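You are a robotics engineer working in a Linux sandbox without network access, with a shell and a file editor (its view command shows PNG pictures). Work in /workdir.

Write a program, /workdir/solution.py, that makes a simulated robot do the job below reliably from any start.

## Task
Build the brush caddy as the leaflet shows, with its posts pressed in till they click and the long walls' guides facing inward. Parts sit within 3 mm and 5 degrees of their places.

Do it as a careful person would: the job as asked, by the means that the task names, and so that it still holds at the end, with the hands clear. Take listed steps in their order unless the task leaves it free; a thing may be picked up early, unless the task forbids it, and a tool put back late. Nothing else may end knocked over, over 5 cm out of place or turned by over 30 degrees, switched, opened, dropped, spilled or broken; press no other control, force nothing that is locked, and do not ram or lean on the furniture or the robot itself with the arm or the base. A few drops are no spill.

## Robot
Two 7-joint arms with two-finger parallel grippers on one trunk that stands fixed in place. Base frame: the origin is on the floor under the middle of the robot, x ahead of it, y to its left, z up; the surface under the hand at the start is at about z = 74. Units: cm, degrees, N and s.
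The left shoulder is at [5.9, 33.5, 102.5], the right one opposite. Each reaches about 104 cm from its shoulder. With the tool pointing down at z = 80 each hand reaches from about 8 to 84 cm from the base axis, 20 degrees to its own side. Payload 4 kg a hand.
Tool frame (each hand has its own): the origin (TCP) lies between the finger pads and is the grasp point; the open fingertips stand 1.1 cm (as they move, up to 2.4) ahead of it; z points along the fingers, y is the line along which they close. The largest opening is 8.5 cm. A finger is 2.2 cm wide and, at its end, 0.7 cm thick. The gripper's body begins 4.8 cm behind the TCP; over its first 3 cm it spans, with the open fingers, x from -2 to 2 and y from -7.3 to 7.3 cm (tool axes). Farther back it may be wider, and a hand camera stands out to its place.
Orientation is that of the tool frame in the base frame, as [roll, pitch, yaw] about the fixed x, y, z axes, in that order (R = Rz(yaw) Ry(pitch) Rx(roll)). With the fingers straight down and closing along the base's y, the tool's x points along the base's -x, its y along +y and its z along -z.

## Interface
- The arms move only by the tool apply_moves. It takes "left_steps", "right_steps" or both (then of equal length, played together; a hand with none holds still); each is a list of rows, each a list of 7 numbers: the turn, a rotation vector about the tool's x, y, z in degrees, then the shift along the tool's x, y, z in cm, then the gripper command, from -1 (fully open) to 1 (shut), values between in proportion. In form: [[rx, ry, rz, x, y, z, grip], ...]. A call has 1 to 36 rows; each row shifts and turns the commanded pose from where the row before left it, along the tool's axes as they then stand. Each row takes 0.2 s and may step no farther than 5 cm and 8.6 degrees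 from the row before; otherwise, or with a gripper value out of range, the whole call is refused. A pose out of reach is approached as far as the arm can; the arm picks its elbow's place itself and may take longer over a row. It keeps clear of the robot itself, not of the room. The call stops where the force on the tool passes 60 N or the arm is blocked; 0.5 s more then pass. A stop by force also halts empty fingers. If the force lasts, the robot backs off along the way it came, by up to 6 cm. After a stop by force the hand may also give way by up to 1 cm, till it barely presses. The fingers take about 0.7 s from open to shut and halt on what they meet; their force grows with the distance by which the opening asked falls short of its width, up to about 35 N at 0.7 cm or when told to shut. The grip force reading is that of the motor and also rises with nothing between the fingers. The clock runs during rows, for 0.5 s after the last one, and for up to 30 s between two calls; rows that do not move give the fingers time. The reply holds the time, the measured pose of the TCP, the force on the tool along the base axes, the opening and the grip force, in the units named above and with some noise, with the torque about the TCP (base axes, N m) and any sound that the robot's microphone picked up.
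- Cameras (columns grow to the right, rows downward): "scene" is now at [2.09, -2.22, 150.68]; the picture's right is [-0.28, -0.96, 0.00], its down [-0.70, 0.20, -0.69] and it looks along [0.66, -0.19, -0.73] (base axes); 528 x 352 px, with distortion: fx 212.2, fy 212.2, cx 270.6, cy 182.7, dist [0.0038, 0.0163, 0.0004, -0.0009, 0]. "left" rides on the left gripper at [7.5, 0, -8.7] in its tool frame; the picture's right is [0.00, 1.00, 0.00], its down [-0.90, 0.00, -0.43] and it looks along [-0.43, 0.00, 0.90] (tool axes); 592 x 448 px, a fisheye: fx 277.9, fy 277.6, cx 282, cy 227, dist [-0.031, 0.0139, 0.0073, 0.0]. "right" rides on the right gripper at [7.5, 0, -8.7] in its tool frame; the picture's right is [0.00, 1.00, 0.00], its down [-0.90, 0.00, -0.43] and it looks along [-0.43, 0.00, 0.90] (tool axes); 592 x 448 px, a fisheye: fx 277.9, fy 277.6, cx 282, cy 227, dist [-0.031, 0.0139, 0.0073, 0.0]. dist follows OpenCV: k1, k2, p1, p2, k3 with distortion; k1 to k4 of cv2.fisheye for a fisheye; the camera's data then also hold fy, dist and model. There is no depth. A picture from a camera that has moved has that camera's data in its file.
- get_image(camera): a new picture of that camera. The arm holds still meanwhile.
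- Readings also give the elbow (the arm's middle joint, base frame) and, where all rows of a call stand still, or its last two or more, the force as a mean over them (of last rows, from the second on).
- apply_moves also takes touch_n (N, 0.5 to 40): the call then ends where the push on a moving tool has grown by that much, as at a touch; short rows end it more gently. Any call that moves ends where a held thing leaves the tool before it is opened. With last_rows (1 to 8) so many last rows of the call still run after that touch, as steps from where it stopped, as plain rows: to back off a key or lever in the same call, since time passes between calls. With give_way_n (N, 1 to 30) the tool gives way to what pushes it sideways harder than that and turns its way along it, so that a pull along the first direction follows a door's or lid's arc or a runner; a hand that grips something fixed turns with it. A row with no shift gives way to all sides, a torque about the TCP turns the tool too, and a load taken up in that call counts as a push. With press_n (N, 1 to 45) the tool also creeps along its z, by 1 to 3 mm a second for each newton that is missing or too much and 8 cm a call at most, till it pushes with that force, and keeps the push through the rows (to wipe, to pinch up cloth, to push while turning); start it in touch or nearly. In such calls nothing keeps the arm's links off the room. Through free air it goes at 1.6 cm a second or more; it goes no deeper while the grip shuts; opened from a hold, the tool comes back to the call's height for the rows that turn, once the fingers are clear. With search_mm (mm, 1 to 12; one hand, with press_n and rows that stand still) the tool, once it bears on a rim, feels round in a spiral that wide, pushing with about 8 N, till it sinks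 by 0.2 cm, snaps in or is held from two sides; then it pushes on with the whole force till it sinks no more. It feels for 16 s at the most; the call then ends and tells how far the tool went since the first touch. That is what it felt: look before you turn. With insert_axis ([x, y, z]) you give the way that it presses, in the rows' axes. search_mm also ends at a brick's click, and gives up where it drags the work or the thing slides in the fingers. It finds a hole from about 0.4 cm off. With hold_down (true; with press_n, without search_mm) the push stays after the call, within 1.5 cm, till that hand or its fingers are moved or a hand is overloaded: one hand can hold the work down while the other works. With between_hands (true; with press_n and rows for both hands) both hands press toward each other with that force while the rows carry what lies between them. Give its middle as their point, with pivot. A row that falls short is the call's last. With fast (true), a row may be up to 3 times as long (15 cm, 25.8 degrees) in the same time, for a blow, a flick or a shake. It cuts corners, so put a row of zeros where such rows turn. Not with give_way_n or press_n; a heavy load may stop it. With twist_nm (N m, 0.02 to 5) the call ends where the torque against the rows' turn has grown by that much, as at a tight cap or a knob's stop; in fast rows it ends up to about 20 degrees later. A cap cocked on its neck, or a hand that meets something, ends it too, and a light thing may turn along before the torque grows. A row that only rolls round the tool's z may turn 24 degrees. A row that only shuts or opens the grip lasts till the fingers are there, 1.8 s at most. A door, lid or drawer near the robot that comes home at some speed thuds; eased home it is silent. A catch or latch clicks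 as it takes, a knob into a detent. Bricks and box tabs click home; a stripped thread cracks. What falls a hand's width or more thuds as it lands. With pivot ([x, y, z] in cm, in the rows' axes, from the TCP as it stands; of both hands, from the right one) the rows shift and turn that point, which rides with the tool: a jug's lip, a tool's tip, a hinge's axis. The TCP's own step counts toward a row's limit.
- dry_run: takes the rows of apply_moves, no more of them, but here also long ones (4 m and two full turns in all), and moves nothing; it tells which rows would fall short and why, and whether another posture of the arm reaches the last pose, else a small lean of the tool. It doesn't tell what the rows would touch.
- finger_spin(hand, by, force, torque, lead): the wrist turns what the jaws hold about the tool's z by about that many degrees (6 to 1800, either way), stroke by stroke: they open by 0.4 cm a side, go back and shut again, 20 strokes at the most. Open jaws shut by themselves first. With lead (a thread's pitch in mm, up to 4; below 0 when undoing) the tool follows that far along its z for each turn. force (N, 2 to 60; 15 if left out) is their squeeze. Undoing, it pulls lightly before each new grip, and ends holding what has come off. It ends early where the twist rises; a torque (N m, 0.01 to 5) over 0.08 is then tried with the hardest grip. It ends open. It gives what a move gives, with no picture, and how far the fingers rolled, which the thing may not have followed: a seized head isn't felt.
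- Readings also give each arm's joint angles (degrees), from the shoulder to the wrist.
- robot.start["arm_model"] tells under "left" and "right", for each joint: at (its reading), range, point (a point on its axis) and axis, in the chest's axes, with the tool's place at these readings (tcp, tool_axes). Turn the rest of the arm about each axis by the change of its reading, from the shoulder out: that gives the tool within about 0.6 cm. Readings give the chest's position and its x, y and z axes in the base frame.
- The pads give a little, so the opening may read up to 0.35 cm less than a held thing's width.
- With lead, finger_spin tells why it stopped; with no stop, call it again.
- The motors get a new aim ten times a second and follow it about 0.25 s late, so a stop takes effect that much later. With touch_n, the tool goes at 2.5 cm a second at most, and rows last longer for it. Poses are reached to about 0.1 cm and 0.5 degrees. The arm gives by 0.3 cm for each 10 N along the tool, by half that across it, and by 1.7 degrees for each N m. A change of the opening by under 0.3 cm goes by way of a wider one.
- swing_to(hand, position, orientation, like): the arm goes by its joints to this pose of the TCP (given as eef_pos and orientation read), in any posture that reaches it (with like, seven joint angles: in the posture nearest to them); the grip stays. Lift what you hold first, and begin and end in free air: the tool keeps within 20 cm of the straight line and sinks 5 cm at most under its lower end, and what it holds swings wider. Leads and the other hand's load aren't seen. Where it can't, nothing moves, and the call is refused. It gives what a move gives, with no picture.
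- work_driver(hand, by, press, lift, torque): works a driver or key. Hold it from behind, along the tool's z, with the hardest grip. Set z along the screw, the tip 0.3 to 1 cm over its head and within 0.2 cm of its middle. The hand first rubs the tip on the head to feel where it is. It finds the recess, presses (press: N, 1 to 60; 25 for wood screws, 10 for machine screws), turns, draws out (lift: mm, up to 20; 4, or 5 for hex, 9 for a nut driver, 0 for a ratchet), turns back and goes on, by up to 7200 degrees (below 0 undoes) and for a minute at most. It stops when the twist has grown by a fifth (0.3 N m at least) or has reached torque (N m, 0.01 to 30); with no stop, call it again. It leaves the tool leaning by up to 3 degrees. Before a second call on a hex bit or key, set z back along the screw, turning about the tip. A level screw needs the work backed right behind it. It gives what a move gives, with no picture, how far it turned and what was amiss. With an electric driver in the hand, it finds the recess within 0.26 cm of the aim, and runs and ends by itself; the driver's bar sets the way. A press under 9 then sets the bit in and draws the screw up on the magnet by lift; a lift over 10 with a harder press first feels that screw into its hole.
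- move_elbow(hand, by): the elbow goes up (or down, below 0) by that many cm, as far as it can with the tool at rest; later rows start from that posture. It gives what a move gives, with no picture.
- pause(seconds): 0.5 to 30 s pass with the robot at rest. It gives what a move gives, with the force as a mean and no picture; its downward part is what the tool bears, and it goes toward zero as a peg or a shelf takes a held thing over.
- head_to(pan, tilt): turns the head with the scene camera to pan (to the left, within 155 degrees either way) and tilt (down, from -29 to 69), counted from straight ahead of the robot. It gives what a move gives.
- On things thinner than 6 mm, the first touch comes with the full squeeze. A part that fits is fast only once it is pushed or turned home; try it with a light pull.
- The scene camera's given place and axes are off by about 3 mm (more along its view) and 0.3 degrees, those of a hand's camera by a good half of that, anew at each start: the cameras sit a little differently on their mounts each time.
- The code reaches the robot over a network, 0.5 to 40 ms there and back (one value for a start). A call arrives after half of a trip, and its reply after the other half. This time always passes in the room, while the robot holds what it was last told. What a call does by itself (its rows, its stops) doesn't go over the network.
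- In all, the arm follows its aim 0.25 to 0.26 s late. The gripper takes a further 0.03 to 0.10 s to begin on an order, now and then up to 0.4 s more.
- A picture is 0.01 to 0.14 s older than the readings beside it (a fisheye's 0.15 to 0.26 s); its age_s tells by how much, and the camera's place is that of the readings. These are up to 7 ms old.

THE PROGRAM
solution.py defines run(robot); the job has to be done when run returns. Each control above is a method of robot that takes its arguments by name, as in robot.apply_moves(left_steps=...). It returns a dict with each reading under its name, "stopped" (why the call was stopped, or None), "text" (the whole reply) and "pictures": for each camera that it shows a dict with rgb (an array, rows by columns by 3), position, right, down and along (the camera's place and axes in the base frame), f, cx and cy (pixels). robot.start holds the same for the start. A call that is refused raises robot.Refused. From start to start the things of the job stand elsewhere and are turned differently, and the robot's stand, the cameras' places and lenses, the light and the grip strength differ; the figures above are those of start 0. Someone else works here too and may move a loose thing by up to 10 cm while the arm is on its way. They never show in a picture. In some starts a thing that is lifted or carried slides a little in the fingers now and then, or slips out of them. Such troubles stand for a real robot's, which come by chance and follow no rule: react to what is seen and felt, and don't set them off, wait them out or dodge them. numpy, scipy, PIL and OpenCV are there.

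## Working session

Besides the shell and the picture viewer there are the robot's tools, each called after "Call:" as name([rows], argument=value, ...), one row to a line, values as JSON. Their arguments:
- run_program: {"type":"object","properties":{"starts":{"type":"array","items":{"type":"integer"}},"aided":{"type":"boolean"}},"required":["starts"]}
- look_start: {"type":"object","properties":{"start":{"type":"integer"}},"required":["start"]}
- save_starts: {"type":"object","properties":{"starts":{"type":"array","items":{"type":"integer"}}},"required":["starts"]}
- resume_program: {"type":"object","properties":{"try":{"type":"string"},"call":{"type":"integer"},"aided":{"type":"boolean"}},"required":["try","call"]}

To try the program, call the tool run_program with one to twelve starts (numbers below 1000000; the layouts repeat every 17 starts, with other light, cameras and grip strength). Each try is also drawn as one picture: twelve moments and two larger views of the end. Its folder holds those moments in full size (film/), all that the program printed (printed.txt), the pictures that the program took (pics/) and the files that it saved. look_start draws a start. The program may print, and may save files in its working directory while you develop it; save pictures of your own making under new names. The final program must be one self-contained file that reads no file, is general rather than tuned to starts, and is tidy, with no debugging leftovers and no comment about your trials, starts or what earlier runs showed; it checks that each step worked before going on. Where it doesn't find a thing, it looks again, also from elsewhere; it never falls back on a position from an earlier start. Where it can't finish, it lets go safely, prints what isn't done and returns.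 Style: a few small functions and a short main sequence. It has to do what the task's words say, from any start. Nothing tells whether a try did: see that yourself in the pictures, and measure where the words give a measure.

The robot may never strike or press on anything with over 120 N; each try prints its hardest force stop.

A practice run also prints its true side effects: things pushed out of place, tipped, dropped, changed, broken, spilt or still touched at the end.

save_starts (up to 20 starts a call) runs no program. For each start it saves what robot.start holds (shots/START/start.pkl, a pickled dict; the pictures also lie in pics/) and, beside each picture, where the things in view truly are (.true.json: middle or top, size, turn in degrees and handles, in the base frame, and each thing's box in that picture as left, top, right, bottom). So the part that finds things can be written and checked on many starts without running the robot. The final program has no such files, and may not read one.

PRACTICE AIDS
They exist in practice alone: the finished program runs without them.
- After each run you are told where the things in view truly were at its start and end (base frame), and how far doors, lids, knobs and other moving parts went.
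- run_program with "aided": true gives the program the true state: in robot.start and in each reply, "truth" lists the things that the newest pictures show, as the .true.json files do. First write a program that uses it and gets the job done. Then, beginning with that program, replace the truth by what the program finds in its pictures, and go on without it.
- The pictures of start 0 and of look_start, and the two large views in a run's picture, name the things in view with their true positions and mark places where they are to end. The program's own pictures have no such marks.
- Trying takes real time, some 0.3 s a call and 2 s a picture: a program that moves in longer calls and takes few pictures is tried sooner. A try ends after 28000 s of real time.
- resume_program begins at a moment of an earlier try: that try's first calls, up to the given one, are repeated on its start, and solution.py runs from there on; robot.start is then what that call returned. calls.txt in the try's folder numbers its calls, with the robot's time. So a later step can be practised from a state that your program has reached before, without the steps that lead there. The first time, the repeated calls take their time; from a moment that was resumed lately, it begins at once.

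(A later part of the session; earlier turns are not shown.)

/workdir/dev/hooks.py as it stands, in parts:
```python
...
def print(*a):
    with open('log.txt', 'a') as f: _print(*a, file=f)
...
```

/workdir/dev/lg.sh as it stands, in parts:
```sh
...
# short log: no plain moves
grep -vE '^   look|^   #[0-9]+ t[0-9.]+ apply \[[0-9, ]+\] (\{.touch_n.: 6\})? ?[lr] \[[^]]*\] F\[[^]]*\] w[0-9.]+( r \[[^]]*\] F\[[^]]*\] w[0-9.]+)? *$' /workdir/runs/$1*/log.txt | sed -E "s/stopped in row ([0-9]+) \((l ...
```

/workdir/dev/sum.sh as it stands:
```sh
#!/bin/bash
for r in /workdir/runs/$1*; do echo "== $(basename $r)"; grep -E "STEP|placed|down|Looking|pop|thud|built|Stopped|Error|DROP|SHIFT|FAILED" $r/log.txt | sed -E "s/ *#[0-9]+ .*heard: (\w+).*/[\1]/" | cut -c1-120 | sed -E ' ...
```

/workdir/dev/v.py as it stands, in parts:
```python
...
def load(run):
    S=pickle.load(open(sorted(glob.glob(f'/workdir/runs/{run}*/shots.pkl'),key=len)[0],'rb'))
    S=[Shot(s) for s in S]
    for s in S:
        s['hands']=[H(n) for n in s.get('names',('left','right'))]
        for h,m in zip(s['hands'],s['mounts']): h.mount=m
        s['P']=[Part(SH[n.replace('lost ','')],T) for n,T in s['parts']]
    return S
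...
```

Call:
run_program(starts=[36,37,38,39,40,41,42,43,44,45,46,47])

```text
start 36: the program ran to its end; ended at 531 s after 303 calls; force stops 0; side effects: none; picture: runs/024_start36/film.png
truly, at the start (base frame, cm): caddy base middle [47.4, -0.6, 74.8], turned -74.0 degrees; drain grate middle [39.3, 0.0, 76.1], turned -119.0 degrees; long wall panel middle [58.4, 28.4, 78.9], turned -88.0 degrees; end wall panel middle [46.9, 33.8, 78.9], turned -88.0 degrees; long wall panel middle [52.9, 28.2, 78.9], turned -88.0 degrees; end wall panel middle [47.3, 22.2, 78.9], turned -88.0 degrees; dividing panel middle [40.6, 27.8, 78.4], turned -88.0 degrees; top rim middle [55.4, -30.1, 77.0], turned -90.0 degrees; corner post middle [63.7, -21.1, 80.2], turned -90.0 degrees; corner post middle [63.7, -27.1, 80.2], turned -90.0 degrees; corner post middle [63.6, -33.1, 80.2], turned -90.0 degrees; corner post middle [63.6, -39.1, 80.2], turned -90.0 degrees; post block middle [53.6, -30.1, 75.3], turned -90.0 degrees; panel rack middle [48.1, 28.0, 74.9], turned -88.0 degrees; caddy leaflet middle [80.1, -26.8, 87.3], turned -90.0 degrees
truly, at the end (base frame, cm): caddy base middle [47.6, -0.7, 74.8], turned -74.0 degrees; drain grate middle [47.6, -0.8, 75.5], turned -74.0 degrees; long wall panel middle [51.1, 0.4, 79.9], turned -74.0 degrees; end wall panel middle [45.6, 6.5, 79.9], turned -164.0 degrees; long wall panel middle [44.1, -1.6, 79.9], turned 106.0 degrees; end wall panel middle [49.7, -7.8, 79.9], turned -164.0 degrees; dividing panel middle [47.6, -0.7, 80.2], turned 16.0 degrees; top rim middle [47.7, -0.7, 85.0], turned 106.0 degrees; corner post middle [53.4, -6.7, 80.2], turned -74.0 degrees; corner post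 middle [45.9, -8.9, 80.2], turned -74.0 degrees; corner post middle [49.3, 7.5, 80.2], turned -74.0 degrees; corner post middle [41.8, 5.3, 80.2], turned -164.0 degrees; panel rack middle [48.1, 28.0, 74.9], turned -88.0 degrees; post block middle [53.6, -30.1, 75.3], turned -90.0 degrees; caddy leaflet middle [80.1, -26.8, 87.3], turned -90.0 degrees

start 37: the program ran to its end; ended at 830 s after 415 calls; force stops 0; side effects: none; picture: runs/024_start37/film.png
truly, at the start (base frame, cm): caddy base middle [58.6, -9.5, 74.8], turned 108.0 degrees; drain grate middle [74.0, -54.6, 75.7], turned 77.0 degrees; long wall panel middle [74.2, 22.0, 78.9], turned -90.0 degrees; end wall panel middle [63.0, 27.8, 78.9], turned -90.0 degrees; long wall panel middle [68.7, 22.0, 78.9], turned -90.0 degrees; end wall panel middle [63.0, 16.2, 78.9], turned -90.0 degrees; dividing panel middle [56.5, 22.0, 78.4], turned -90.0 degrees; top rim middle [65.8, -36.0, 77.0], turned -90.0 degrees; corner post middle [74.0, -27.0, 80.2], turned -90.0 degrees; corner post middle [74.0, -33.0, 80.2], turned -90.0 degrees; corner post middle [74.0, -39.0, 80.2], turned -90.0 degrees; corner post middle [74.0, -45.0, 80.2], turned -90.0 degrees; panel rack middle [64.0, 22.0, 74.9], turned -90.0 degrees
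truly, at the end (base frame, cm): caddy base middle [58.8, -9.4, 74.8], turned 108.0 degrees; drain grate middle [58.9, -9.3, 75.5], turned -72.0 degrees; long wall panel middle [62.4, -8.3, 79.9], turned -72.0 degrees; end wall panel middle [56.5, -2.3, 79.9], turned 18.0 degrees; long wall panel middle [55.4, -10.5, 79.9], turned 108.0 degrees; end wall panel middle [61.1, -16.5, 79.9], turned 18.0 degrees; dividing panel middle [58.9, -9.4, 80.2], turned -162.0 degrees; top rim middle [58.8, -9.4, 85.0], turned -72.0 degrees; corner post middle [64.8, -15.2, 80.2], turned -72.0 degrees; corner post middle [57.4, -17.6, 80.2], turned -72.0 degrees; corner post middle [60.3, -1.1, 80.2], turned 18.0 degrees; corner post middle [52.8, -3.5, 80.2], turned -162.0 degrees; post block middle [64.0, -36.0, 75.3], turned -90.0 degrees; panel rack middle [63.6, 22.0, 74.9], turned -90.0 degrees

start 38: the program ran to its end; ended at 902 s after 474 calls; force stops 0; side effects: none; picture: runs/024_start38/film.png
truly, at the start (base frame, cm): caddy base middle [55.4, 3.0, 74.8], turned 126.0 degrees; drain grate middle [46.9, -33.2, 76.5], turned -179.0 degrees; long wall panel middle [69.2, 32.0, 78.9], turned -90.0 degrees; end wall panel middle [58.0, 37.8, 78.9], turned -90.0 degrees; long wall panel middle [63.7, 32.0, 78.9], turned -90.0 degrees; end wall panel middle [58.0, 26.2, 78.9], turned -90.0 degrees; dividing panel middle [51.5, 32.0, 78.4], turned -90.0 degrees; top rim middle [59.0, -26.6, 77.0], turned -85.0 degrees; corner post middle [66.3, -16.8, 80.2], turned -85.0 degrees; corner post middle [66.8, -22.8, 80.2], turned -85.0 degrees; corner post middle [67.4, -28.8, 80.2], turned -85.0 degrees; corner post middle [68.0, -34.7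, 80.2], turned -85.0 degrees; panel rack middle [59.0, 32.0, 74.9], turned -90.0 degrees; post block middle [57.2, -26.7, 75.3], turned -85.0 degrees
truly, at the end (base frame, cm): caddy base middle [61.8, 3.4, 74.8], turned 127.0 degrees; drain grate middle [61.9, 3.4, 75.5], turned 127.0 degrees; long wall panel middle [64.7, 5.6, 79.9], turned -53.0 degrees; end wall panel middle [57.4, 9.3, 79.9], turned -143.0 degrees; long wall panel middle [58.9, 1.2, 79.9], turned 127.0 degrees; end wall panel middle [66.2, -2.5, 79.9], turned -143.0 degrees; dividing panel middle [61.8, 3.4, 80.2], turned 37.0 degrees; top rim middle [61.7, 3.4, 85.0], turned 127.0 degrees; corner post middle [69.3, -0.2, 80.2], turned -143.0 degrees; corner post middle [63.1, -4.8, 80.2], turned -53.0 degrees; corner post middle [60.5, 11.7, 80.2], turned 37.0 degrees; corner post middle [54.2, 7.0, 80.2], turned -54.0 degrees; panel rack middle [59.0, 32.0, 74.9], turned -90.0 degrees; post block middle [57.2, -26.7, 75.3], turned -85.0 degrees

start 39: the program ran to its end; ended at 559 s after 332 calls; force stops 0; side effects: none; picture: runs/024_start39/film.png
truly, at the start (base frame, cm): caddy base middle [51.9, -1.9, 74.8], turned -70.0 degrees; drain grate middle [49.5, -7.3, 76.5], turned -13.0 degrees; long wall panel middle [63.4, 28.2, 78.9], turned -87.0 degrees; end wall panel middle [51.9, 33.4, 78.9], turned -87.0 degrees; long wall panel middle [57.9, 27.9, 78.9], turned -87.0 degrees; end wall panel middle [52.5, 21.8, 78.9], turned -87.0 degrees; dividing panel middle [45.7, 27.2, 78.4], turned -87.0 degrees; top rim middle [56.5, -30.4, 77.0], turned -69.0 degrees; corner post middle [60.9, -19.0, 80.2], turned -69.0 degrees; corner post middle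 [63.1, -24.6, 80.2], turned -69.0 degrees; corner post middle [65.3, -30.2, 80.2], turned -69.0 degrees; corner post middle [67.4, -35.8, 80.2], turned -69.0 degrees; post block middle [54.8, -31.0, 75.3], turned -69.0 degrees; panel rack middle [53.2, 27.7, 74.9], turned -87.0 degrees; caddy leaflet middle [84.8, -21.4, 87.3], turned -96.0 degrees
truly, at the end (base frame, cm): caddy base middle [51.7, -1.9, 74.8], turned -70.0 degrees; drain grate middle [51.6, -1.9, 75.5], turned -70.0 degrees; long wall panel middle [55.1, -0.8, 79.9], turned -70.0 degrees; end wall panel middle [49.2, 5.0, 79.9], turned -160.0 degrees; long wall panel middle [48.4, -3.2, 79.9], turned 110.0 degrees; end wall panel middle [54.3, -8.9, 79.9], turned -160.0 degrees; dividing panel middle [51.8, -2.0, 80.2], turned 20.0 degrees; top rim middle [51.7, -1.9, 85.0], turned -70.0 degrees; corner post middle [57.9, -7.5, 80.2], turned -69.0 degrees; corner post middle [50.6, -10.2, 80.2], turned -69.0 degrees; corner post middle [52.8, 6.4, 80.2], turned -69.0 degrees; corner post middle [45.5, 3.7, 80.2], turned -70.0 degrees; post block middle [54.8, -31.0, 75.3], turned -69.0 degrees; panel rack middle [53.2, 27.7, 74.9], turned -87.0 degrees

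start 40: the program ran to its end; ended at 767 s after 398 calls; force stops 0; side effects: none; picture: runs/024_start40/film.png
truly, at the start (base frame, cm): caddy base middle [49.5, -8.7, 74.8], turned 173.0 degrees; drain grate middle [47.8, -5.0, 76.5], turned -159.0 degrees; long wall panel middle [64.2, 22.0, 78.9], turned -90.0 degrees; end wall panel middle [53.0, 27.8, 78.9], turned -90.0 degrees; long wall panel middle [58.7, 22.0, 78.9], turned -90.0 degrees; end wall panel middle [53.0, 16.2, 78.9], turned -90.0 degrees; dividing panel middle [46.5, 22.0, 78.4], turned -90.0 degrees; top rim middle [57.3, -35.3, 77.0], turned -86.0 degrees; corner post middle [64.9, -25.7, 80.2], turned -86.0 degrees; corner post middle [65.3, -31.7, 80.2], turned -86.0 degrees; corner post middle [65.7, -37.7, 80.2], turned -86.0 degrees; corner post middle [66.0, -43.7, 80.2], turned -86.0 degrees; panel rack middle [54.0, 22.0, 74.9], turned -90.0 degrees; post block middle [55.5, -35.4, 75.3], turned -86.0 degrees; caddy leaflet middle [86.6, -30.6, 87.3], turned -88.0 degrees
truly, at the end (base frame, cm): caddy base middle [49.6, -8.6, 74.8], turned 173.0 degrees; drain grate middle [49.6, -8.5, 75.5], turned 174.0 degrees; long wall panel middle [49.9, -5.0, 79.9], turned -6.0 degrees; end wall panel middle [42.2, -7.7, 79.9], turned -96.0 degrees; long wall panel middle [49.1, -12.2, 79.9], turned 173.0 degrees; end wall panel middle [56.9, -9.5, 79.9], turned -96.0 degrees; dividing panel middle [49.5, -8.7, 80.2], turned 83.0 degrees; top rim middle [49.6, -8.6, 85.0], turned -6.0 degrees; corner post middle [57.4, -5.5, 80.2], turned -97.0 degrees; corner post middle [56.5, -13.3, 80.2], turned -96.0 degrees; corner post middle [42.7, -3.8,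 80.2], turned -7.0 degrees; corner post middle [41.8, -11.6, 80.2], turned -96.0 degrees; post block middle [55.5, -35.4, 75.3], turned -86.0 degrees; panel rack middle [53.9, 22.0, 74.9], turned -90.0 degrees

start 41: the program ran to its end; ended at 689 s after 359 calls; force stops 0; side effects: none; picture: runs/024_start41/film.png
truly, at the start (base frame, cm): caddy base middle [50.4, -10.6, 74.8], turned -89.0 degrees; drain grate middle [52.7, -21.7, 76.5], turned 59.0 degrees; long wall panel middle [59.2, 17.0, 78.9], turned -90.0 degrees; end wall panel middle [48.0, 22.8, 78.9], turned -90.0 degrees; long wall panel middle [53.7, 17.0, 78.9], turned -90.0 degrees; end wall panel middle [48.0, 11.2, 78.9], turned -90.0 degrees; dividing panel middle [41.5, 17.0, 78.4], turned -90.0 degrees; top rim middle [50.8, -39.6, 77.0], turned -89.0 degrees; corner post middle [58.8, -30.5, 80.2], turned -89.0 degrees; corner post middle [58.9, -36.5, 80.2], turned -89.0 degrees; corner post middle [59.0, -42.5, 80.2], turned -89.0 degrees; corner post middle [59.1, -48.5, 80.2], turned -89.0 degrees; panel rack middle [49.0, 17.0, 74.9], turned -90.0 degrees; post block middle [49.0, -39.7, 75.3], turned -89.0 degrees; caddy leaflet middle [78.1, -40.1, 87.3], turned -92.0 degrees; yellow dishcloth middle [76.1, 1.5, 76.5]
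truly, at the end (base frame, cm): caddy base middle [50.5, -11.0, 74.8], turned -89.0 degrees; drain grate middle [50.6, -11.1, 75.5], turned -89.0 degrees; long wall panel middle [54.2, -11.0, 79.9], turned -89.0 degrees; end wall panel middle [50.4, -3.6, 79.9], turned -179.0 degrees; long wall panel middle [46.7, -11.2, 79.9], turned 91.0 degrees; end wall panel middle [50.7, -18.5, 79.9], turned 1.0 degrees; dividing panel middle [50.3, -11.1, 80.2], turned 1.0 degrees; top rim middle [50.5, -11.1, 85.0], turned -89.0 degrees; corner post middle [54.5, -18.3, 80.2], turned -89.0 degrees; corner post middle [46.7, -18.5, 80.2], turned -89.0 degrees; corner post middle [54.2, -3.5, 80.2], turned -179.0 degrees; corner post middle [46.4, -3.7, 80.2], turned -179.0 degrees; post block middle [48.9, -39.7, 75.3], turned -89.0 degrees; panel rack middle [48.9, 17.0, 74.9], turned -90.0 degrees; caddy leaflet middle [78.1, -40.1, 87.3], turned -92.0 degrees

start 42: the program ran to its end; ended at 530 s after 295 calls; force stops 0; side effects: none; picture: runs/024_start42/film.png
truly, at the start (base frame, cm): caddy base middle [57.4, 3.5, 74.8], turned -169.0 degrees; drain grate middle [70.6, 1.3, 75.8], turned -2.0 degrees; long wall panel middle [74.2, 32.0, 78.9], turned -90.0 degrees; end wall panel middle [63.0, 37.8, 78.9], turned -90.0 degrees; long wall panel middle [68.7, 32.0, 78.9], turned -90.0 degrees; end wall panel middle [63.0, 26.2, 78.9], turned -90.0 degrees; dividing panel middle [56.5, 32.0, 78.4], turned -90.0 degrees; top rim middle [66.2, -21.8, 77.0], turned -104.0 degrees; corner post middle [76.3, -15.1, 80.2], turned -104.0 degrees; corner post middle [74.9, -20.9, 80.2], turned -104.0 degrees; corner post middle [73.4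, -26.7, 80.2], turned -104.0 degrees; corner post middle [72.0, -32.6, 80.2], turned -104.0 degrees; post block middle [64.4, -21.4, 75.3], turned -104.0 degrees; panel rack middle [64.0, 32.0, 74.9], turned -90.0 degrees
truly, at the end (base frame, cm): caddy base middle [57.0, 3.6, 74.8], turned -169.0 degrees; drain grate middle [57.0, 3.6, 75.5], turned 11.0 degrees; long wall panel middle [56.3, 7.3, 79.9], turned 11.0 degrees; end wall panel middle [49.7, 2.2, 79.9], turned -79.0 degrees; long wall panel middle [57.7, 0.1, 79.9], turned -169.0 degrees; end wall panel middle [64.4, 5.0, 79.9], turned -79.0 degrees; dividing panel middle [57.0, 3.8, 80.2], turned 101.0 degrees; top rim middle [56.9, 3.7, 85.0], turned 11.0 degrees; corner post middle [65.0, 1.2, 80.2], turned -79.0 degrees; corner post middle [63.6, 8.8, 80.2], turned -169.0 degrees; corner post middle [49.0, 6.0, 80.2], turned -79.0 degrees; corner post middle [50.5, -1.6, 80.2], turned -79.0 degrees; panel rack middle [64.0, 32.0, 74.9], turned -90.0 degrees; post block middle [64.4, -21.4, 75.3], turned -104.0 degrees

start 43: the program ran to its end; ended at 553 s after 295 calls; force stops 0; side effects: none; picture: runs/024_start43/film.png
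truly, at the start (base frame, cm): caddy base middle [66.0, 8.0, 74.8], turned -90.0 degrees; drain grate middle [53.7, 8.3, 74.9], turned 179.0 degrees; long wall panel middle [73.5, 38.4, 78.9], turned -88.0 degrees; end wall panel middle [62.1, 43.7, 78.9], turned -88.0 degrees; long wall panel middle [68.0, 38.1, 78.9], turned -88.0 degrees; end wall panel middle [62.5, 32.1, 78.9], turned -88.0 degrees; dividing panel middle [55.8, 37.6, 78.4], turned -88.0 degrees; top rim middle [66.9, -18.1, 77.0], turned -96.0 degrees; corner post middle [76.1, -10.1, 80.2], turned -96.0 degrees; corner post middle [75.4, -16.0, 80.2], turned -96.0 degrees; corner post middle [74.7, -22.0, 80.2], turned -96.0 degrees; corner post middle [74.1, -28.0, 80.2], turned -96.0 degrees; post block middle [65.1, -17.9, 75.3], turned -96.0 degrees; panel rack middle [63.3, 37.9, 74.9], turned -88.0 degrees; caddy leaflet middle [93.1, -17.6, 87.3], turned -85.0 degrees
truly, at the end (base frame, cm): caddy base middle [65.9, 8.0, 74.8], turned -91.0 degrees; drain grate middle [65.9, 8.1, 75.5], turned 89.0 degrees; long wall panel middle [69.6, 8.1, 79.9], turned -91.0 degrees; end wall panel middle [66.0, 15.5, 79.9], turned -1.0 degrees; long wall panel middle [62.3, 8.2, 79.9], turned 90.0 degrees; end wall panel middle [65.8, 0.6, 79.9], turned 179.0 degrees; dividing panel middle [66.0, 8.2, 80.2], turned 179.0 degrees; top rim middle [65.9, 8.1, 85.0], turned -90.0 degrees; corner post middle [69.7, 0.6, 80.2], turned -90.0 degrees; corner post middle [61.9, 0.7, 80.2], turned -90.0 degrees; corner post middle [69.9, 15.4, 80.2], turned 179.0 degrees; corner post middle [62.1, 15.5, 80.2], turned -90.0 degrees; panel rack middle [63.3, 37.9, 74.9], turned -88.0 degrees; post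 block middle [65.1, -17.9, 75.3], turned -96.0 degrees

start 44: the program ran to its end; ended at 588 s after 332 calls; force stops 0; side effects: none; picture: runs/024_start44/film.png
truly, at the start (base frame, cm): caddy base middle [50.1, -4.4, 74.8], turned 103.0 degrees; drain grate middle [69.9, -15.7, 74.9], turned 89.0 degrees; long wall panel middle [68.3, 23.9, 78.9], turned -86.0 degrees; end wall panel middle [56.6, 28.9, 78.9], turned -86.0 degrees; long wall panel middle [62.8, 23.5, 78.9], turned -86.0 degrees; end wall panel middle [57.5, 17.3, 78.9], turned -86.0 degrees; dividing panel middle [50.6, 22.6, 78.4], turned -86.0 degrees; top rim middle [63.5, -35.1, 77.0], turned -86.0 degrees; corner post middle [71.1, -25.6, 80.2], turned -86.0 degrees; corner post middle [71.5, -31.5, 80.2], turned -86.0 degrees; corner post middle [71.9, -37.5, 80.2], turned -86.0 degrees; corner post middle [72.4, -43.5, 80.2], turned -86.0 degrees; panel rack middle [58.0, 23.2, 74.9], turned -86.0 degrees; post block middle [61.7, -35.2, 75.3], turned -86.0 degrees
truly, at the end (base frame, cm): caddy base middle [50.2, -4.5, 74.8], turned 104.0 degrees; drain grate middle [50.3, -4.5, 75.5], turned 103.0 degrees; long wall panel middle [53.8, -3.6, 79.9], turned -76.0 degrees; end wall panel middle [48.5, 2.8, 79.9], turned -166.0 degrees; long wall panel middle [46.7, -5.3, 79.9], turned 104.0 degrees; end wall panel middle [52.0, -11.6, 79.9], turned -166.0 degrees; dividing panel middle [50.3, -4.4, 80.2], turned 14.0 degrees; top rim middle [50.2, -4.6, 85.0], turned -76.0 degrees; corner post middle [55.7, -10.8, 80.2], turned -77.0 degrees; corner post middle [48.1, -12.6, 80.2], turned -77.0 degrees; corner post middle [52.2, 3.6, 80.2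], turned -77.0 degrees; corner post middle [44.7, 1.8, 80.2], turned -167.0 degrees; post block middle [61.7, -35.2, 75.3], turned -86.0 degrees; panel rack middle [58.1, 23.2, 74.9], turned -86.0 degrees

start 45: the program ran to its end; ended at 525 s after 292 calls; force stops 0; side effects: none; picture: runs/024_start45/film.png
truly, at the start (base frame, cm): caddy base middle [57.7, 0.1, 74.8], turned -79.0 degrees; drain grate middle [49.0, -2.9, 75.7], turned 81.0 degrees; long wall panel middle [68.0, 28.1, 78.9], turned -89.0 degrees; end wall panel middle [56.7, 33.8, 78.9], turned -89.0 degrees; long wall panel middle [62.5, 28.1, 78.9], turned -89.0 degrees; end wall panel middle [56.8, 22.2, 78.9], turned -89.0 degrees; dividing panel middle [50.3, 27.9, 78.4], turned -89.0 degrees; top rim middle [58.9, -29.1, 77.0], turned -90.0 degrees; corner post middle [67.1, -20.1, 80.2], turned -90.0 degrees; corner post middle [67.1, -26.1, 80.2], turned -90.0 degrees; corner post middle [67.1, -32.1, 80.2], turned -90.0 degrees; corner post middle [67.2, -38.1, 80.2], turned -90.0 degrees; panel rack middle [57.8, 28.0, 74.9], turned -89.0 degrees; post block middle [57.1, -29.1, 75.3], turned -90.0 degrees
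truly, at the end (base frame, cm): caddy base middle [57.6, -0.1, 74.8], turned -79.0 degrees; drain grate middle [57.5, -0.1, 75.5], turned -79.0 degrees; long wall panel middle [61.2, 0.5, 79.9], turned -79.0 degrees; end wall panel middle [56.0, 7.1, 79.9], turned -169.0 degrees; long wall panel middle [54.0, -0.9, 79.9], turned 101.0 degrees; end wall panel middle [59.0, -7.4, 79.9], turned -168.0 degrees; dividing panel middle [57.5, -0.2, 80.2], turned 11.0 degrees; top rim middle [57.6, -0.1, 85.0], turned 101.0 degrees; corner post middle [62.8, -6.6, 80.2], turned -78.0 degrees; corner post middle [55.2, -8.2, 80.2], turned -78.0 degrees; corner post middle [59.9, 7.9, 80.2], turned 11.0 degrees; corner post middle [52.3, 6.4, 80.2], turned -79.0 degrees; panel rack middle [57.9, 28.0, 74.9], turned -89.0 degrees; post block middle [57.1, -29.1, 75.3], turned -90.0 degrees

start 46: the program ran to its end; ended at 659 s after 332 calls; force stops 0; side effects: none; picture: runs/024_start46/film.png
truly, at the start (base frame, cm): caddy base middle [54.0, 4.3, 74.8], turned -105.0 degrees; drain grate middle [64.3, -42.9, 75.7], turned -71.0 degrees; long wall panel middle [61.1, 32.9, 78.9], turned -91.0 degrees; end wall panel middle [50.0, 39.0, 78.9], turned -91.0 degrees; long wall panel middle [55.6, 33.0, 78.9], turned -91.0 degrees; end wall panel middle [49.7, 27.4, 78.9], turned -91.0 degrees; dividing panel middle [43.4, 33.4, 78.4], turned -91.0 degrees; top rim middle [56.9, -23.2, 77.0], turned -97.0 degrees; corner post middle [66.2, -15.3, 80.2], turned -97.0 degrees; corner post middle [65.4, -21.3, 80.2], turned -97.0 degrees; corner post middle [64.6, -27.2, 80.2], turned -97.0 degrees; corner post middle [63.8, -33.2, 80.2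], turned -97.0 degrees; panel rack middle [50.9, 33.2, 74.9], turned -91.0 degrees; post block middle [55.1, -23.0, 75.3], turned -97.0 degrees; red napkin middle [86.5, 39.0, 75.8]; yellow dishcloth middle [81.1, 16.5, 76.5]
truly, at the end (base frame, cm): caddy base middle [54.0, 4.3, 74.8], turned -104.0 degrees; drain grate middle [54.1, 4.4, 75.5], turned -104.0 degrees; long wall panel middle [50.5, 5.3, 79.9], turned 76.0 degrees; end wall panel middle [52.3, -2.8, 79.9], turned -15.0 degrees; long wall panel middle [57.7, 3.5, 79.9], turned -104.0 degrees; end wall panel middle [56.0, 11.4, 79.9], turned -14.0 degrees; dividing panel middle [54.2, 4.4, 80.2], turned 165.0 degrees; top rim middle [54.1, 4.4, 85.0], turned 76.0 degrees; corner post middle [52.1, 12.5, 80.2], turned 166.0 degrees; corner post middle [59.7, 10.5, 80.2], turned -105.0 degrees; corner post middle [48.4, -1.9, 80.2], turned -14.0 degrees; corner post middle [56.0, -3.8, 80.2], turned -14.0 degrees; panel rack middle [50.9, 33.2, 74.9], turned -91.0 degrees; post block middle [55.1, -23.0, 75.3], turned -97.0 degrees

start 47: the program ran to its end; ended at 514 s after 291 calls; force stops 0; side effects: none; picture: runs/024_start47/film.png
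truly, at the start (base frame, cm): caddy base middle [52.6, 4.8, 74.8], turned -167.0 degrees; drain grate middle [70.2, -41.3, 74.9], turned -160.0 degrees; long wall panel middle [69.2, 32.0, 78.9], turned -90.0 degrees; end wall panel middle [58.0, 37.8, 78.9], turned -90.0 degrees; long wall panel middle [63.7, 32.0, 78.9], turned -90.0 degrees; end wall panel middle [58.0, 26.2, 78.9], turned -90.0 degrees; dividing panel middle [51.5, 32.0, 78.4], turned -90.0 degrees; top rim middle [60.6, -26.1, 77.0], turned -84.0 degrees; corner post middle [67.9, -16.4, 80.2], turned -84.0 degrees; corner post middle [68.5, -22.4, 80.2], turned -84.0 degrees; corner post middle [69.0, -28.3, 80.2], turned -84.0 degrees; corner post middle [69.6, -34.3, 80.2], turned -84.0 degrees; panel rack middle [59.0, 32.0, 74.9], turned -90.0 degrees; post block middle [58.8, -26.3, 75.3], turned -84.0 degrees
truly, at the end (base frame, cm): caddy base middle [52.6, 4.8, 74.8], turned -167.0 degrees; drain grate middle [52.6, 4.9, 75.5], turned -167.0 degrees; long wall panel middle [51.7, 8.4, 79.9], turned 13.0 degrees; end wall panel middle [45.3, 3.1, 79.9], turned -76.0 degrees; long wall panel middle [53.4, 1.3, 79.9], turned -167.0 degrees; end wall panel middle [59.8, 6.4, 79.9], turned -76.0 degrees; dividing panel middle [52.6, 4.8, 80.2], turned 104.0 degrees; top rim middle [52.6, 4.9, 85.0], turned -167.0 degrees; corner post middle [58.9, 10.3, 80.2], turned -166.0 degrees; corner post middle [60.7, 2.7, 80.2], turned -167.0 degrees; corner post middle [44.5, 6.9, 80.2], turned -77.0 degrees; corner post middle [46.3, -0.7, 80.2], turned -77.0 degrees; panel rack middle [59.0, 32.0, 74.9], turned -90.0 degrees; post block middle [58.8, -26.3, 75.3], turned -84.0 degrees
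```

```bash
cd /workdir && dev/sum.sh 024
```

```text
== 024_start36
|0 d0.47 T |1 d0.08 T |2 d0.86 d0.07 T |3 d0.05 T |4 d0.07 T |5 d0.09 T |6 d0.08 T |7 d-0.01 T |8 d-0.02 T |9 d0.05 T |10 d0.07 T The caddy is built. 
== 024_start37
|0 d2.22 F F d0.06 T |1 d0.04 T |2 d0.06 T |3 d0.1 T |4 d0.04 T |5 d0.78 d0.37 T |6 d0.07 T |7 d0. T |8 [thud] Looking again, since the end wall slipped out. F d0.07 T |9 d-0.05 T |10 d0.03 T The caddy is built. 
== 024_start38
|0 [thud] Looking again, since the drain grate slipped out. F Looking again, since the base is not where it was. F d0.86 T |1 d0.9 d0.07 T |2 d0.79 d0.79 d0.88 d0.9 d0.04 T |3 d0.17 T |4 d0.03 T |5 d0.14 T |6 d0.05 T |7 d8.87 d0.11 T |8 d0.05 T |9 d7.79 d0.04 T |10 Looking again, since the top rim slipped out. F d0.08 T The caddy is built. 
== 024_start39
|0 d0.32 T |1 d-0.01 T |2 d0.02 T |3 d0.94 d-0.01 T |4 d0.04 T |5 d0.15 T |6 d9.04 d9.11 d9.15 d0.09 T |7 d0.13 T |8 d0.05 T |9 d0.02 T |10 d0.04 T The caddy is built. 
== 024_start40
|0 d0.47 T |1 d0.12 T |2 d0.12 T |3 d0.1 T |4 d1. d0.06 T |5 d0.06 T |6 d0.08 T |7 d0.05 T |8 [thud] Looking again, since the end wall slipped out. F d0.6 F T |9 d0.08 T |10 d0.08 T The caddy is built. 
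== 024_start41
|0 [thud] Looking again, since the drain grate slipped out. F d0.03 T |1 d0.28 T |2 d0.05 T |3 d0.99 d0.08 T |4 d0.96 d0.18 T |5 d-0. T |6 d0.01 T |7 d0.06 T |8 d0.05 T |9 d0.04 T |10 d0.03 T The caddy is built. 
== 024_start42
|0 d0.28 T |1 d0.06 T |2 d0.07 T |3 d0.04 T |4 d0.1 T |5 d0.07 T |6 d0.11 T |7 d0.15 T |8 d0.21 T |9 d0.07 T |10 d0.08 T The caddy is built. 
== 024_start43
|0 d0.52 T |1 d-0.18 T |2 d0.07 T |3 d0.08 T |4 d0.15 T |5 d0.08 T |6 d0.14 T |7 d0.02 T |8 d0.1 T |9 d-0. T |10 d0.09 T The caddy is built. 
== 024_start44
|0 d0.53 T |1 d0.06 T |2 d0.97 d0.08 T |3 d0.96 d0.24 T |4 d0.96 d0.04 T |5 d9.07 d0.07 T |6 d0.08 T |7 d-0.07 T |8 d0.04 T |9 d-0.02 T |10 d0.12 T The caddy is built. 
== 024_start45
|0 d0.39 T |1 d0.08 T |2 d0.05 T |3 d0.1 T |4 d0.05 T |5 d0.09 T |6 d0.06 T |7 d-0.06 T |8 d0.09 T |9 d-0.01 T |10 d0.07 T The caddy is built. 
== 024_start46
|0 d0.24 T |1 d0.09 T |2 [thud] Looking again, since the post slipped out. F d0.31 T |3 d0.1 T |4 d0.15 T |5 d0.03 T |6 d0.48 T |7 d0.05 T |8 d-0.03 T |9 d0.03 T |10 d0.1 T The caddy is built. 
== 024_start47
|0 d0.04 T |1 d0.09 T |2 d0.17 T |3 d0.05 T |4 d0.06 T |5 d0.08 T |6 d0.04 T |7 d0.05 T |8 d0.07 T |9 d0.05 T |10 d0.06 T The caddy is built. 
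```

```bash
cd /workdir && awk "/^STEP 1 /{exit} /^STEP 0 /{f=1} f" runs/024_start38/log.txt | sed -E "s/stopped in row ([0-9]+) \((left|right) hand\): the force on the tool changed by as ?m?u?c?h?/TOUCH \1/; s/\['heard[^]]*\]//; s/ +/ /g; s/\{'touch_n': 6\}//" | grep -vE '^ look|t[0-9.]+ apply \[[0-9]+, [0-9]+\]' | cut -c1-170 | head -90
```

```text
STEP 0 drain grate after call 18
 best drain grate 1 True 0.9 [ 46.95 -33.16 77.26 -2.02 0.01 0.69] [0.9] 0.1
 grip right [ 0. -0. 0.92 0. -0. 180. ] 4.9 [ 41.59 2.05 33.24 -24.35]
 #22 t73.6 apply [3] r [47.02, -32.9, 83.58] F[0.2, 0.3, 0.0] w6.64 
 #23 t75.5 apply [7]  r [47.04, -33.09, 80.45] F[-0.1, -0.1, -0.5] w6.64 
 #24 t77.8 apply [9]  r [46.89, -33.1, 79.18] F[0.6, 0.4, -0.4] w6.64 
 #25 t79.8 apply [7]  r [46.95, -33.15, 78.24] F[0.4, -0.1, -0.1] w6.64 
 #26 t81.4 apply [1] r [46.95, -33.14, 78.26] F[-0.2, -0.6, 2.0] w4.92 
 #27 t82.5 apply [3] r [46.98, -33.14, 80.74] F[0.5, 0.2, -1.7] w4.92 
 #28 t83.8 apply [4] r [46.9, -33.08, 90.54] F[0.5, -0.9, -0.1] w4.92 
Looking again, since the drain grate slipped out.
 best base 1 True 0.86 [ 55.49 3.13 75.55 -0. -0. -53.57] [0.8 0.91] 0.3
 best top rim 1 True 0.75 [ 59. -26.48 77.4 -0. 0. -84.6 ] [0.52 0.69] 0.4
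 best post 1 True 0.86 [ 67.93 -34.66 75.6 -0. -0. 5.16] [0.85 0.79] 0.8
 best long wall 1 True 0.97 [63.97 32.09 74.6 -0. 0. 90.03] [0.9 0.78] 0.6
 best divider 1 True 0.89 [ 51.5 32.07 74.6 -0. -0. -89.86] [0.81 0. ] 0.2
 best drain grate 1 False 0.13 [ 54.42 1.5 92.51 -0.4 0. -52.6 ] [0.19 0.07] 0.4
 search drain grate 1 False [ 54.42 1.5 92.51 -0.4 0. -52.6 ] 11.2
 near drain grate True 0.85 [ 51.68 -6.5 75.81 0.56 -0.05 -54.63] 9.5
 near drain grate True 0.87 [ 51.68 -6.51 75.76 0.78 -0.1 -54.64] 19.2
 best base 1 True 0.87 [ 55.48 3.12 75.55 -0. -0. -53.63] [0.81 0.89] 0.7
 best drain grate 2 False 0.17 [ 55.48 3.12 76.35 -0. -0. -53.63] [0.14 0.2 ] 2.3
placed False
 best drain grate 1 True 0.96 [ 51.68 -6.47 75.76 0.78 -0.1 -54.66] [0.96] 0.1
 grip right [ 4.32 -0.26 1.06 10.22 11.82 2.11] 4.9 [ 49.59 17.53 31.01 114.87]
 #68 t191.4 apply [3] r [53.04, -10.62, 81.89] F[-0.5, 1.6, 0.0] w6.6 
 #69 t193.1 apply [6]  r [53.73, -10.58, 79.18] F[-1.0, 0.2, 0.2] w6.6 
 #70 t195.4 apply [9]  r [53.83, -10.41, 77.95] F[0.6, 0.2, -0.7] w6.6 
 #71 t197.5 apply [8]  r [53.98, -10.06, 76.93] F[-0.2, 0.5, -0.3] w6.6 
 #72 t199.1 apply [1] r [53.98, -10.06, 76.95] F[0.1, -0.2, -0.5] w5.03 
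 #73 t200.2 apply [3] r [54.03, -10.11, 79.43] F[0.3, -0.1, 0.0] w5.03 
 #74 t201.5 apply [4] r [54.16, -10.32, 90.41] F[-0.2, -0.4, 0.2] w5.03 
 best drain grate 9 True 0.83 [ 55.4 3.36 88.96 -0.15 0.3 -52.94] [0.68 0.94] 1.1
 best base 1 False 0.04 [ 55.48 3.12 75.55 -0. -0. -53.63] [0.05 0. ] 0.1
Looking again, since the base is not where it was.
 best base 1 False 0.02 [ 55.48 3.12 75.55 -0. -0. -53.63] [0. 0.] 0.3
 best top rim 1 True 0.57 [ 59.01 -26.47 77.4 -0. 0. -84.66] [0.57 0.32] 0.4
 best post 1 True 0.66 [ 67.93 -34.66 75.6 -0. -0. 5.22] [0.86 0.28] 1.0
 best long wall 1 True 0.97 [63.97 32.08 74.6 -0. 0. 89.96] [0.93 0.82] 0.6
 best divider 1 True 0.89 [ 51.49 32.06 74.6 0. 0. -89.81] [0.81 0. ] 0.2
 search base 1 True [ 61.54 3.55 75.55 -0. -0. -53.79] 7.9
placed False
 best drain grate 9 True 0.83 [ 61.58 3.45 89.14 -0.13 0.04 -53.37] [0.69 0.94] 1.6
 best base 1 True 0.91 [ 61.5 3.57 75.55 -0. -0. -53.79] [0.9 0.69] 0.1
 #101 t250.6 apply [1] r [63.7, -0.12, 90.18] F[0.5, -0.5, -0.2] w5.03 
 #102 t254.9 apply [19]  r [63.76, -0.31, 80.79] F[0.3, 0.4, -0.2] w5.03 
 #103 t257.3 apply [9]  r [63.68, -0.3, 79.65] F[0.1, -0.2, -0.9] w5.03 
 #104 t259.0 apply [6]  r [63.77, -0.24, 78.81] F[0.7, -0.2, 0.5] w5.03 
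 #105 t261.1 apply [10]  r [63.74, -0.08, 78.36] F[-0.5, -0.9, 2.0] w5.03 TOUCH 8 
down [-0.04 0.09 0.86 -0.23 -0.07 -0.06] True
 #106 t262.0 apply [1] r [63.83, -0.1, 78.35] F[-0.2, 0.0, 1.0] w6.61 
 #107 t263.3 apply [4] r [63.02, -0.72, 82.93] F[0.3, -0.5, -0.6] w6.61 
 #108 t264.4 apply [3] r [62.12, -1.6, 90.72] F[1.0, -0.3, -0.6] w8.47 
 best base 1 True 0.93 [ 61.51 3.59 75.55 -0. 0. -53.74] [0.91 0.86] 0.1
 best drain grate 2 True 0.92 [ 61.6 3.54 76.4 -0.11 -0.09 -53.77] [0.88 0.93] 0.3
placed True
```

View /workdir/runs/024_start38/film.png

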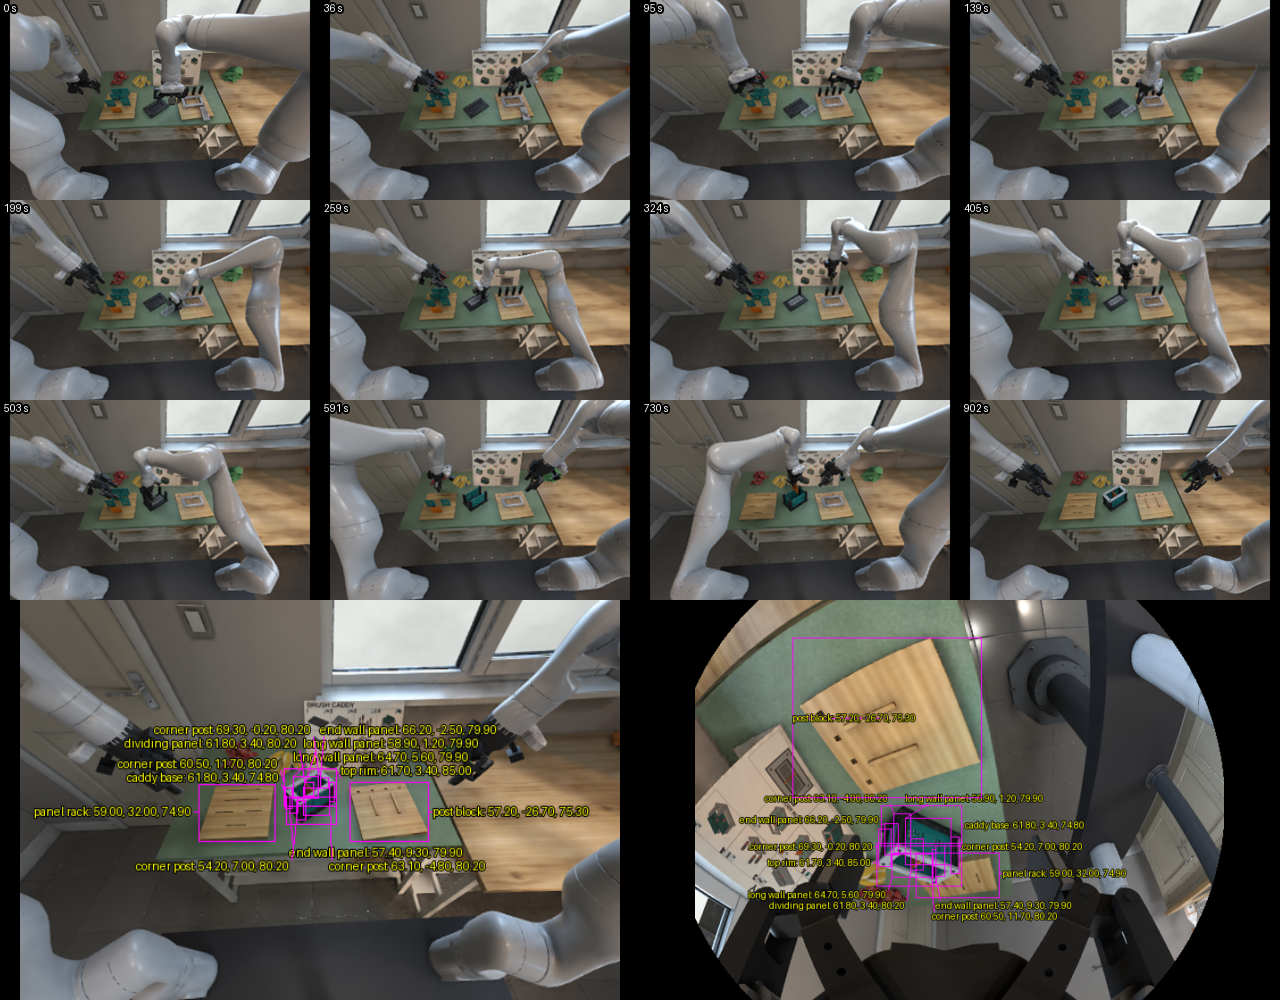

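```bash
cd /workdir && f=$(ls shots/0/pics/*scene*.true.json shots/0/*.true.json 2>/dev/null | head -1); python3 -c "
import json,sys
d=json.load(open('$f'))
for t in (d if isinstance(d,list) else d.get('things',d)): print({k:v for k,v in t.items() if k!='box'})
" | cut -c1-220; grep -n "near long wall" runs/02[1-3]*/log.txt | awk -F: '{print $1, $3}' | cut -c1-130 | uniq | awk '{k=$1" "int($8)" "int($9)} !(k in s){s[k]; print}' | head -20; grep -n "slipped" -B1 runs/024*/log.txt | cut -c1-220
```

```text
{'name': 'caddy base', 'centre': [55.4, -9.7, 74.8], 'size': [18.0, 11.0, 1.6], 'yaw': -94.0, 'tilt': 0, 'foot_top_z': [74.0, 75.6]}
{'name': 'drain grate', 'centre': [66.9, -18.2, 75.7], 'size': [11.9, 4.9, 1.8], 'yaw': -80.0, 'tilt': 21, 'foot_top_z': [74.0, 77.4]}
{'name': 'long wall panel', 'centre': [64.2, 17.0, 78.9], 'size': [13.6, 0.9, 8.6], 'yaw': -90.0, 'tilt': 0, 'foot_top_z': [74.6, 83.2]}
{'name': 'end wall panel', 'centre': [53.0, 22.8, 78.9], 'size': [6.6, 0.4, 8.6], 'yaw': -90.0, 'tilt': 0, 'foot_top_z': [74.6, 83.2]}
{'name': 'long wall panel', 'centre': [58.7, 17.0, 78.9], 'size': [13.6, 0.9, 8.6], 'yaw': -90.0, 'tilt': 0, 'foot_top_z': [74.6, 83.2]}
{'name': 'end wall panel', 'centre': [53.0, 11.2, 78.9], 'size': [6.6, 0.4, 8.6], 'yaw': -90.0, 'tilt': 0, 'foot_top_z': [74.6, 83.2]}
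{'name': 'dividing panel', 'centre': [46.5, 17.0, 78.4], 'size': [7.2, 0.4, 7.7], 'yaw': -90.0, 'tilt': 0, 'foot_top_z': [74.6, 82.3]}
{'name': 'top rim', 'centre': [58.1, -36.3, 77.0], 'size': [17.2, 10.2, 0.8], 'yaw': -88.0, 'tilt': 0, 'foot_top_z': [76.6, 77.4]}
{'name': 'corner post', 'centre': [65.9, -27.0, 80.2], 'size': [2.0, 2.0, 11.0], 'yaw': -88.0, 'tilt': 0, 'foot_top_z': [74.7, 85.6]}
{'name': 'corner post', 'centre': [66.1, -33.0, 80.2], 'size': [2.0, 2.0, 11.0], 'yaw': -88.0, 'tilt': 0, 'foot_top_z': [74.7, 85.6]}
{'name': 'corner post', 'centre': [66.3, -39.0, 80.2], 'size': [2.0, 2.0, 11.0], 'yaw': -88.0, 'tilt': 0, 'foot_top_z': [74.7, 85.6]}
{'name': 'corner post', 'centre': [66.5, -45.0, 80.2], 'size': [2.0, 2.0, 11.0], 'yaw': -88.0, 'tilt': 0, 'foot_top_z': [74.7, 85.6]}
{'name': 'post block', 'centre': [56.3, -36.4, 75.3], 'size': [25.0, 26.0, 2.6], 'yaw': -88.0, 'tilt': 0, 'foot_top_z': [74.0, 76.6]}
{'name': 'panel rack', 'centre': [54.0, 17.0, 74.9], 'size': [25.0, 26.0, 1.8], 'yaw': -90.0, 'tilt': 0, 'foot_top_z': [74.0, 75.8]}
{'name': 'caddy leaflet', 'centre': [84.3, -33.9, 87.3], 'size': [42.0, 19.3, 26.5], 'yaw': -95.0, 'tilt': 0, 'foot_top_z': [74.0, 100.5]}
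runs/022_start4/log.txt   near long wall [49.96  2.   77.66] True 0.91 [ 50.62  -2.25  75.44 -79.62 -10.75  -4.64] 22.9
runs/023_start13/log.txt   near long wall True 0.92 [64.11 32.09 74.46 -3.93 -0.57 90.21] 6.0
runs/023_start13/log.txt   near long wall True 0.81 [ 64.15  11.52  77.66 114.56  -0.66 179.37] 13.9
runs/023_start16/log.txt   near long wall False 0.02 [  51.39   12.1    91.14   -0.1     0.   -131.3 ] 11.6
runs/023_start16/log.txt   near long wall True 0.78 [  52.22   12.58   80.25  136.12    0.18 -172.46] 24.1
runs/023_start16/log.txt   near long wall True 0.82 [  52.24   11.65   79.1   125.65   -0.34 -172.85] 11.6
runs/023_start16/log.txt   near long wall True 0.86 [  52.25   10.99   77.8   115.57   -0.36 -173.63] 12.6
runs/023_start16/log.txt   near long wall True 0.75 [ 62.06  10.43  74.04 -14.17   0.24  95.42] 15.6
runs/023_start16/log.txt   near long wall True 0.71 [ 59.92  10.23  82.42 165.69   0.14  95.43] 20.0
runs/023_start16/log.txt   near long wall True 0.92 [ 69.32  11.26  74.64  88.49   0.52 -81.53] 24.0
runs/023_start5/log.txt   near long wall False 0.03 [51.06 10.1  91.    0.1   0.   -5.  ] 14.7
runs/023_start5/log.txt   near long wall True 0.96 [ 54.45  18.47  77.04 106.63  -3.65  15.86] 28.2
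runs/023_start5/log.txt   near long wall True 0.44 [ 58.27  21.62  81.74  95.52 -43.94 176.44] 11.0
runs/023_start5/log.txt   near long wall True 0.94 [54.61 27.59 76.56 89.97  0.03 93.05] 26.3
runs/023_start5/log.txt   near long wall True 0.94 [54.67 26.84 76.56 90.18 -0.19 92.57] 25.2
runs/023_start7/log.txt   near long wall True 0.72 [ 50.65  23.45  75.85  16.28   0.25 -98.  ] 11.8
runs/023_start7/log.txt   near long wall True 0.73 [ 48.26  23.83  84.09 163.67  -0.07  82.11] 16.1
runs/023_start7/log.txt   near long wall True 0.92 [55.45  0.89 75.76  0.35 -0.69 89.21] 13.7
runs/024_start37/log.txt-326-   #289 t574.4 apply [11, 11]  l [57.15, 7.86, 98.82] F[-1.3, -4.1, -0.3] w0.0 r [47.28, -21.71, 106.78] F[1.0, -1.3, -1.3] w8.51 stopped in row 9 (left hand): the held thing left the tool; t
runs/024_start37/log.txt:327:Looking again, since the end wall slipped out.
--
runs/024_start38/log.txt-31-   #29 t86.9 apply [12, 12]  l [48.52, 20.58, 104.57] F[-1.1, -1.4, 0.0] w8.54 r [54.42, 1.51, 93.51] F[-0.6, -0.3, -4.4] w0.0 stopped in row 12 (right hand): the held thing left the tool; the
runs/024_start38/log.txt:32:Looking again, since the drain grate slipped out.
--
runs/024_start38/log.txt-462-   #413 t769.1 apply [3]  r [63.5, -27.87, 89.21] F[-0.3, -0.7, 0.0] w0.0   
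runs/024_start38/log.txt:463:Looking again, since the top rim slipped out.
--
runs/024_start40/log.txt-271-   #236 t423.0 apply [12, 12]  l [42.14, -7.72, 94.99] F[0.0, -0.6, 0.9] w0.0 r [37.34, -25.42, 101.21] F[0.6, -0.8, 0.3] w8.5  {'heard': 'thud'} ['heard: thud']
runs/024_start40/log.txt:272:Looking again, since the end wall slipped out.
--
runs/024_start41/log.txt-31-   #29 t76.7 apply [20, 20]  l [43.0, 10.5, 105.7] F[-0.2, -1.0, -0.9] w8.51 r [49.19, -12.94, 93.8] F[-0.3, -1.0, 0.5] w0.01 stopped in row 18 (right hand): the held thing left the tool; the 
runs/024_start41/log.txt:32:Looking again, since the drain grate slipped out.
--
runs/024_start46/log.txt-87-   #77 t179.0 apply [11, 11]  l [42.41, 24.98, 110.92] F[-0.8, -0.8, 0.0] w8.52 r [63.86, -20.99, 99.94] F[0.2, 3.0, -1.0] w0.0 stopped in row 3 (right hand): the held thing left the tool; the
runs/024_start46/log.txt:88:Looking again, since the post slipped out.
```

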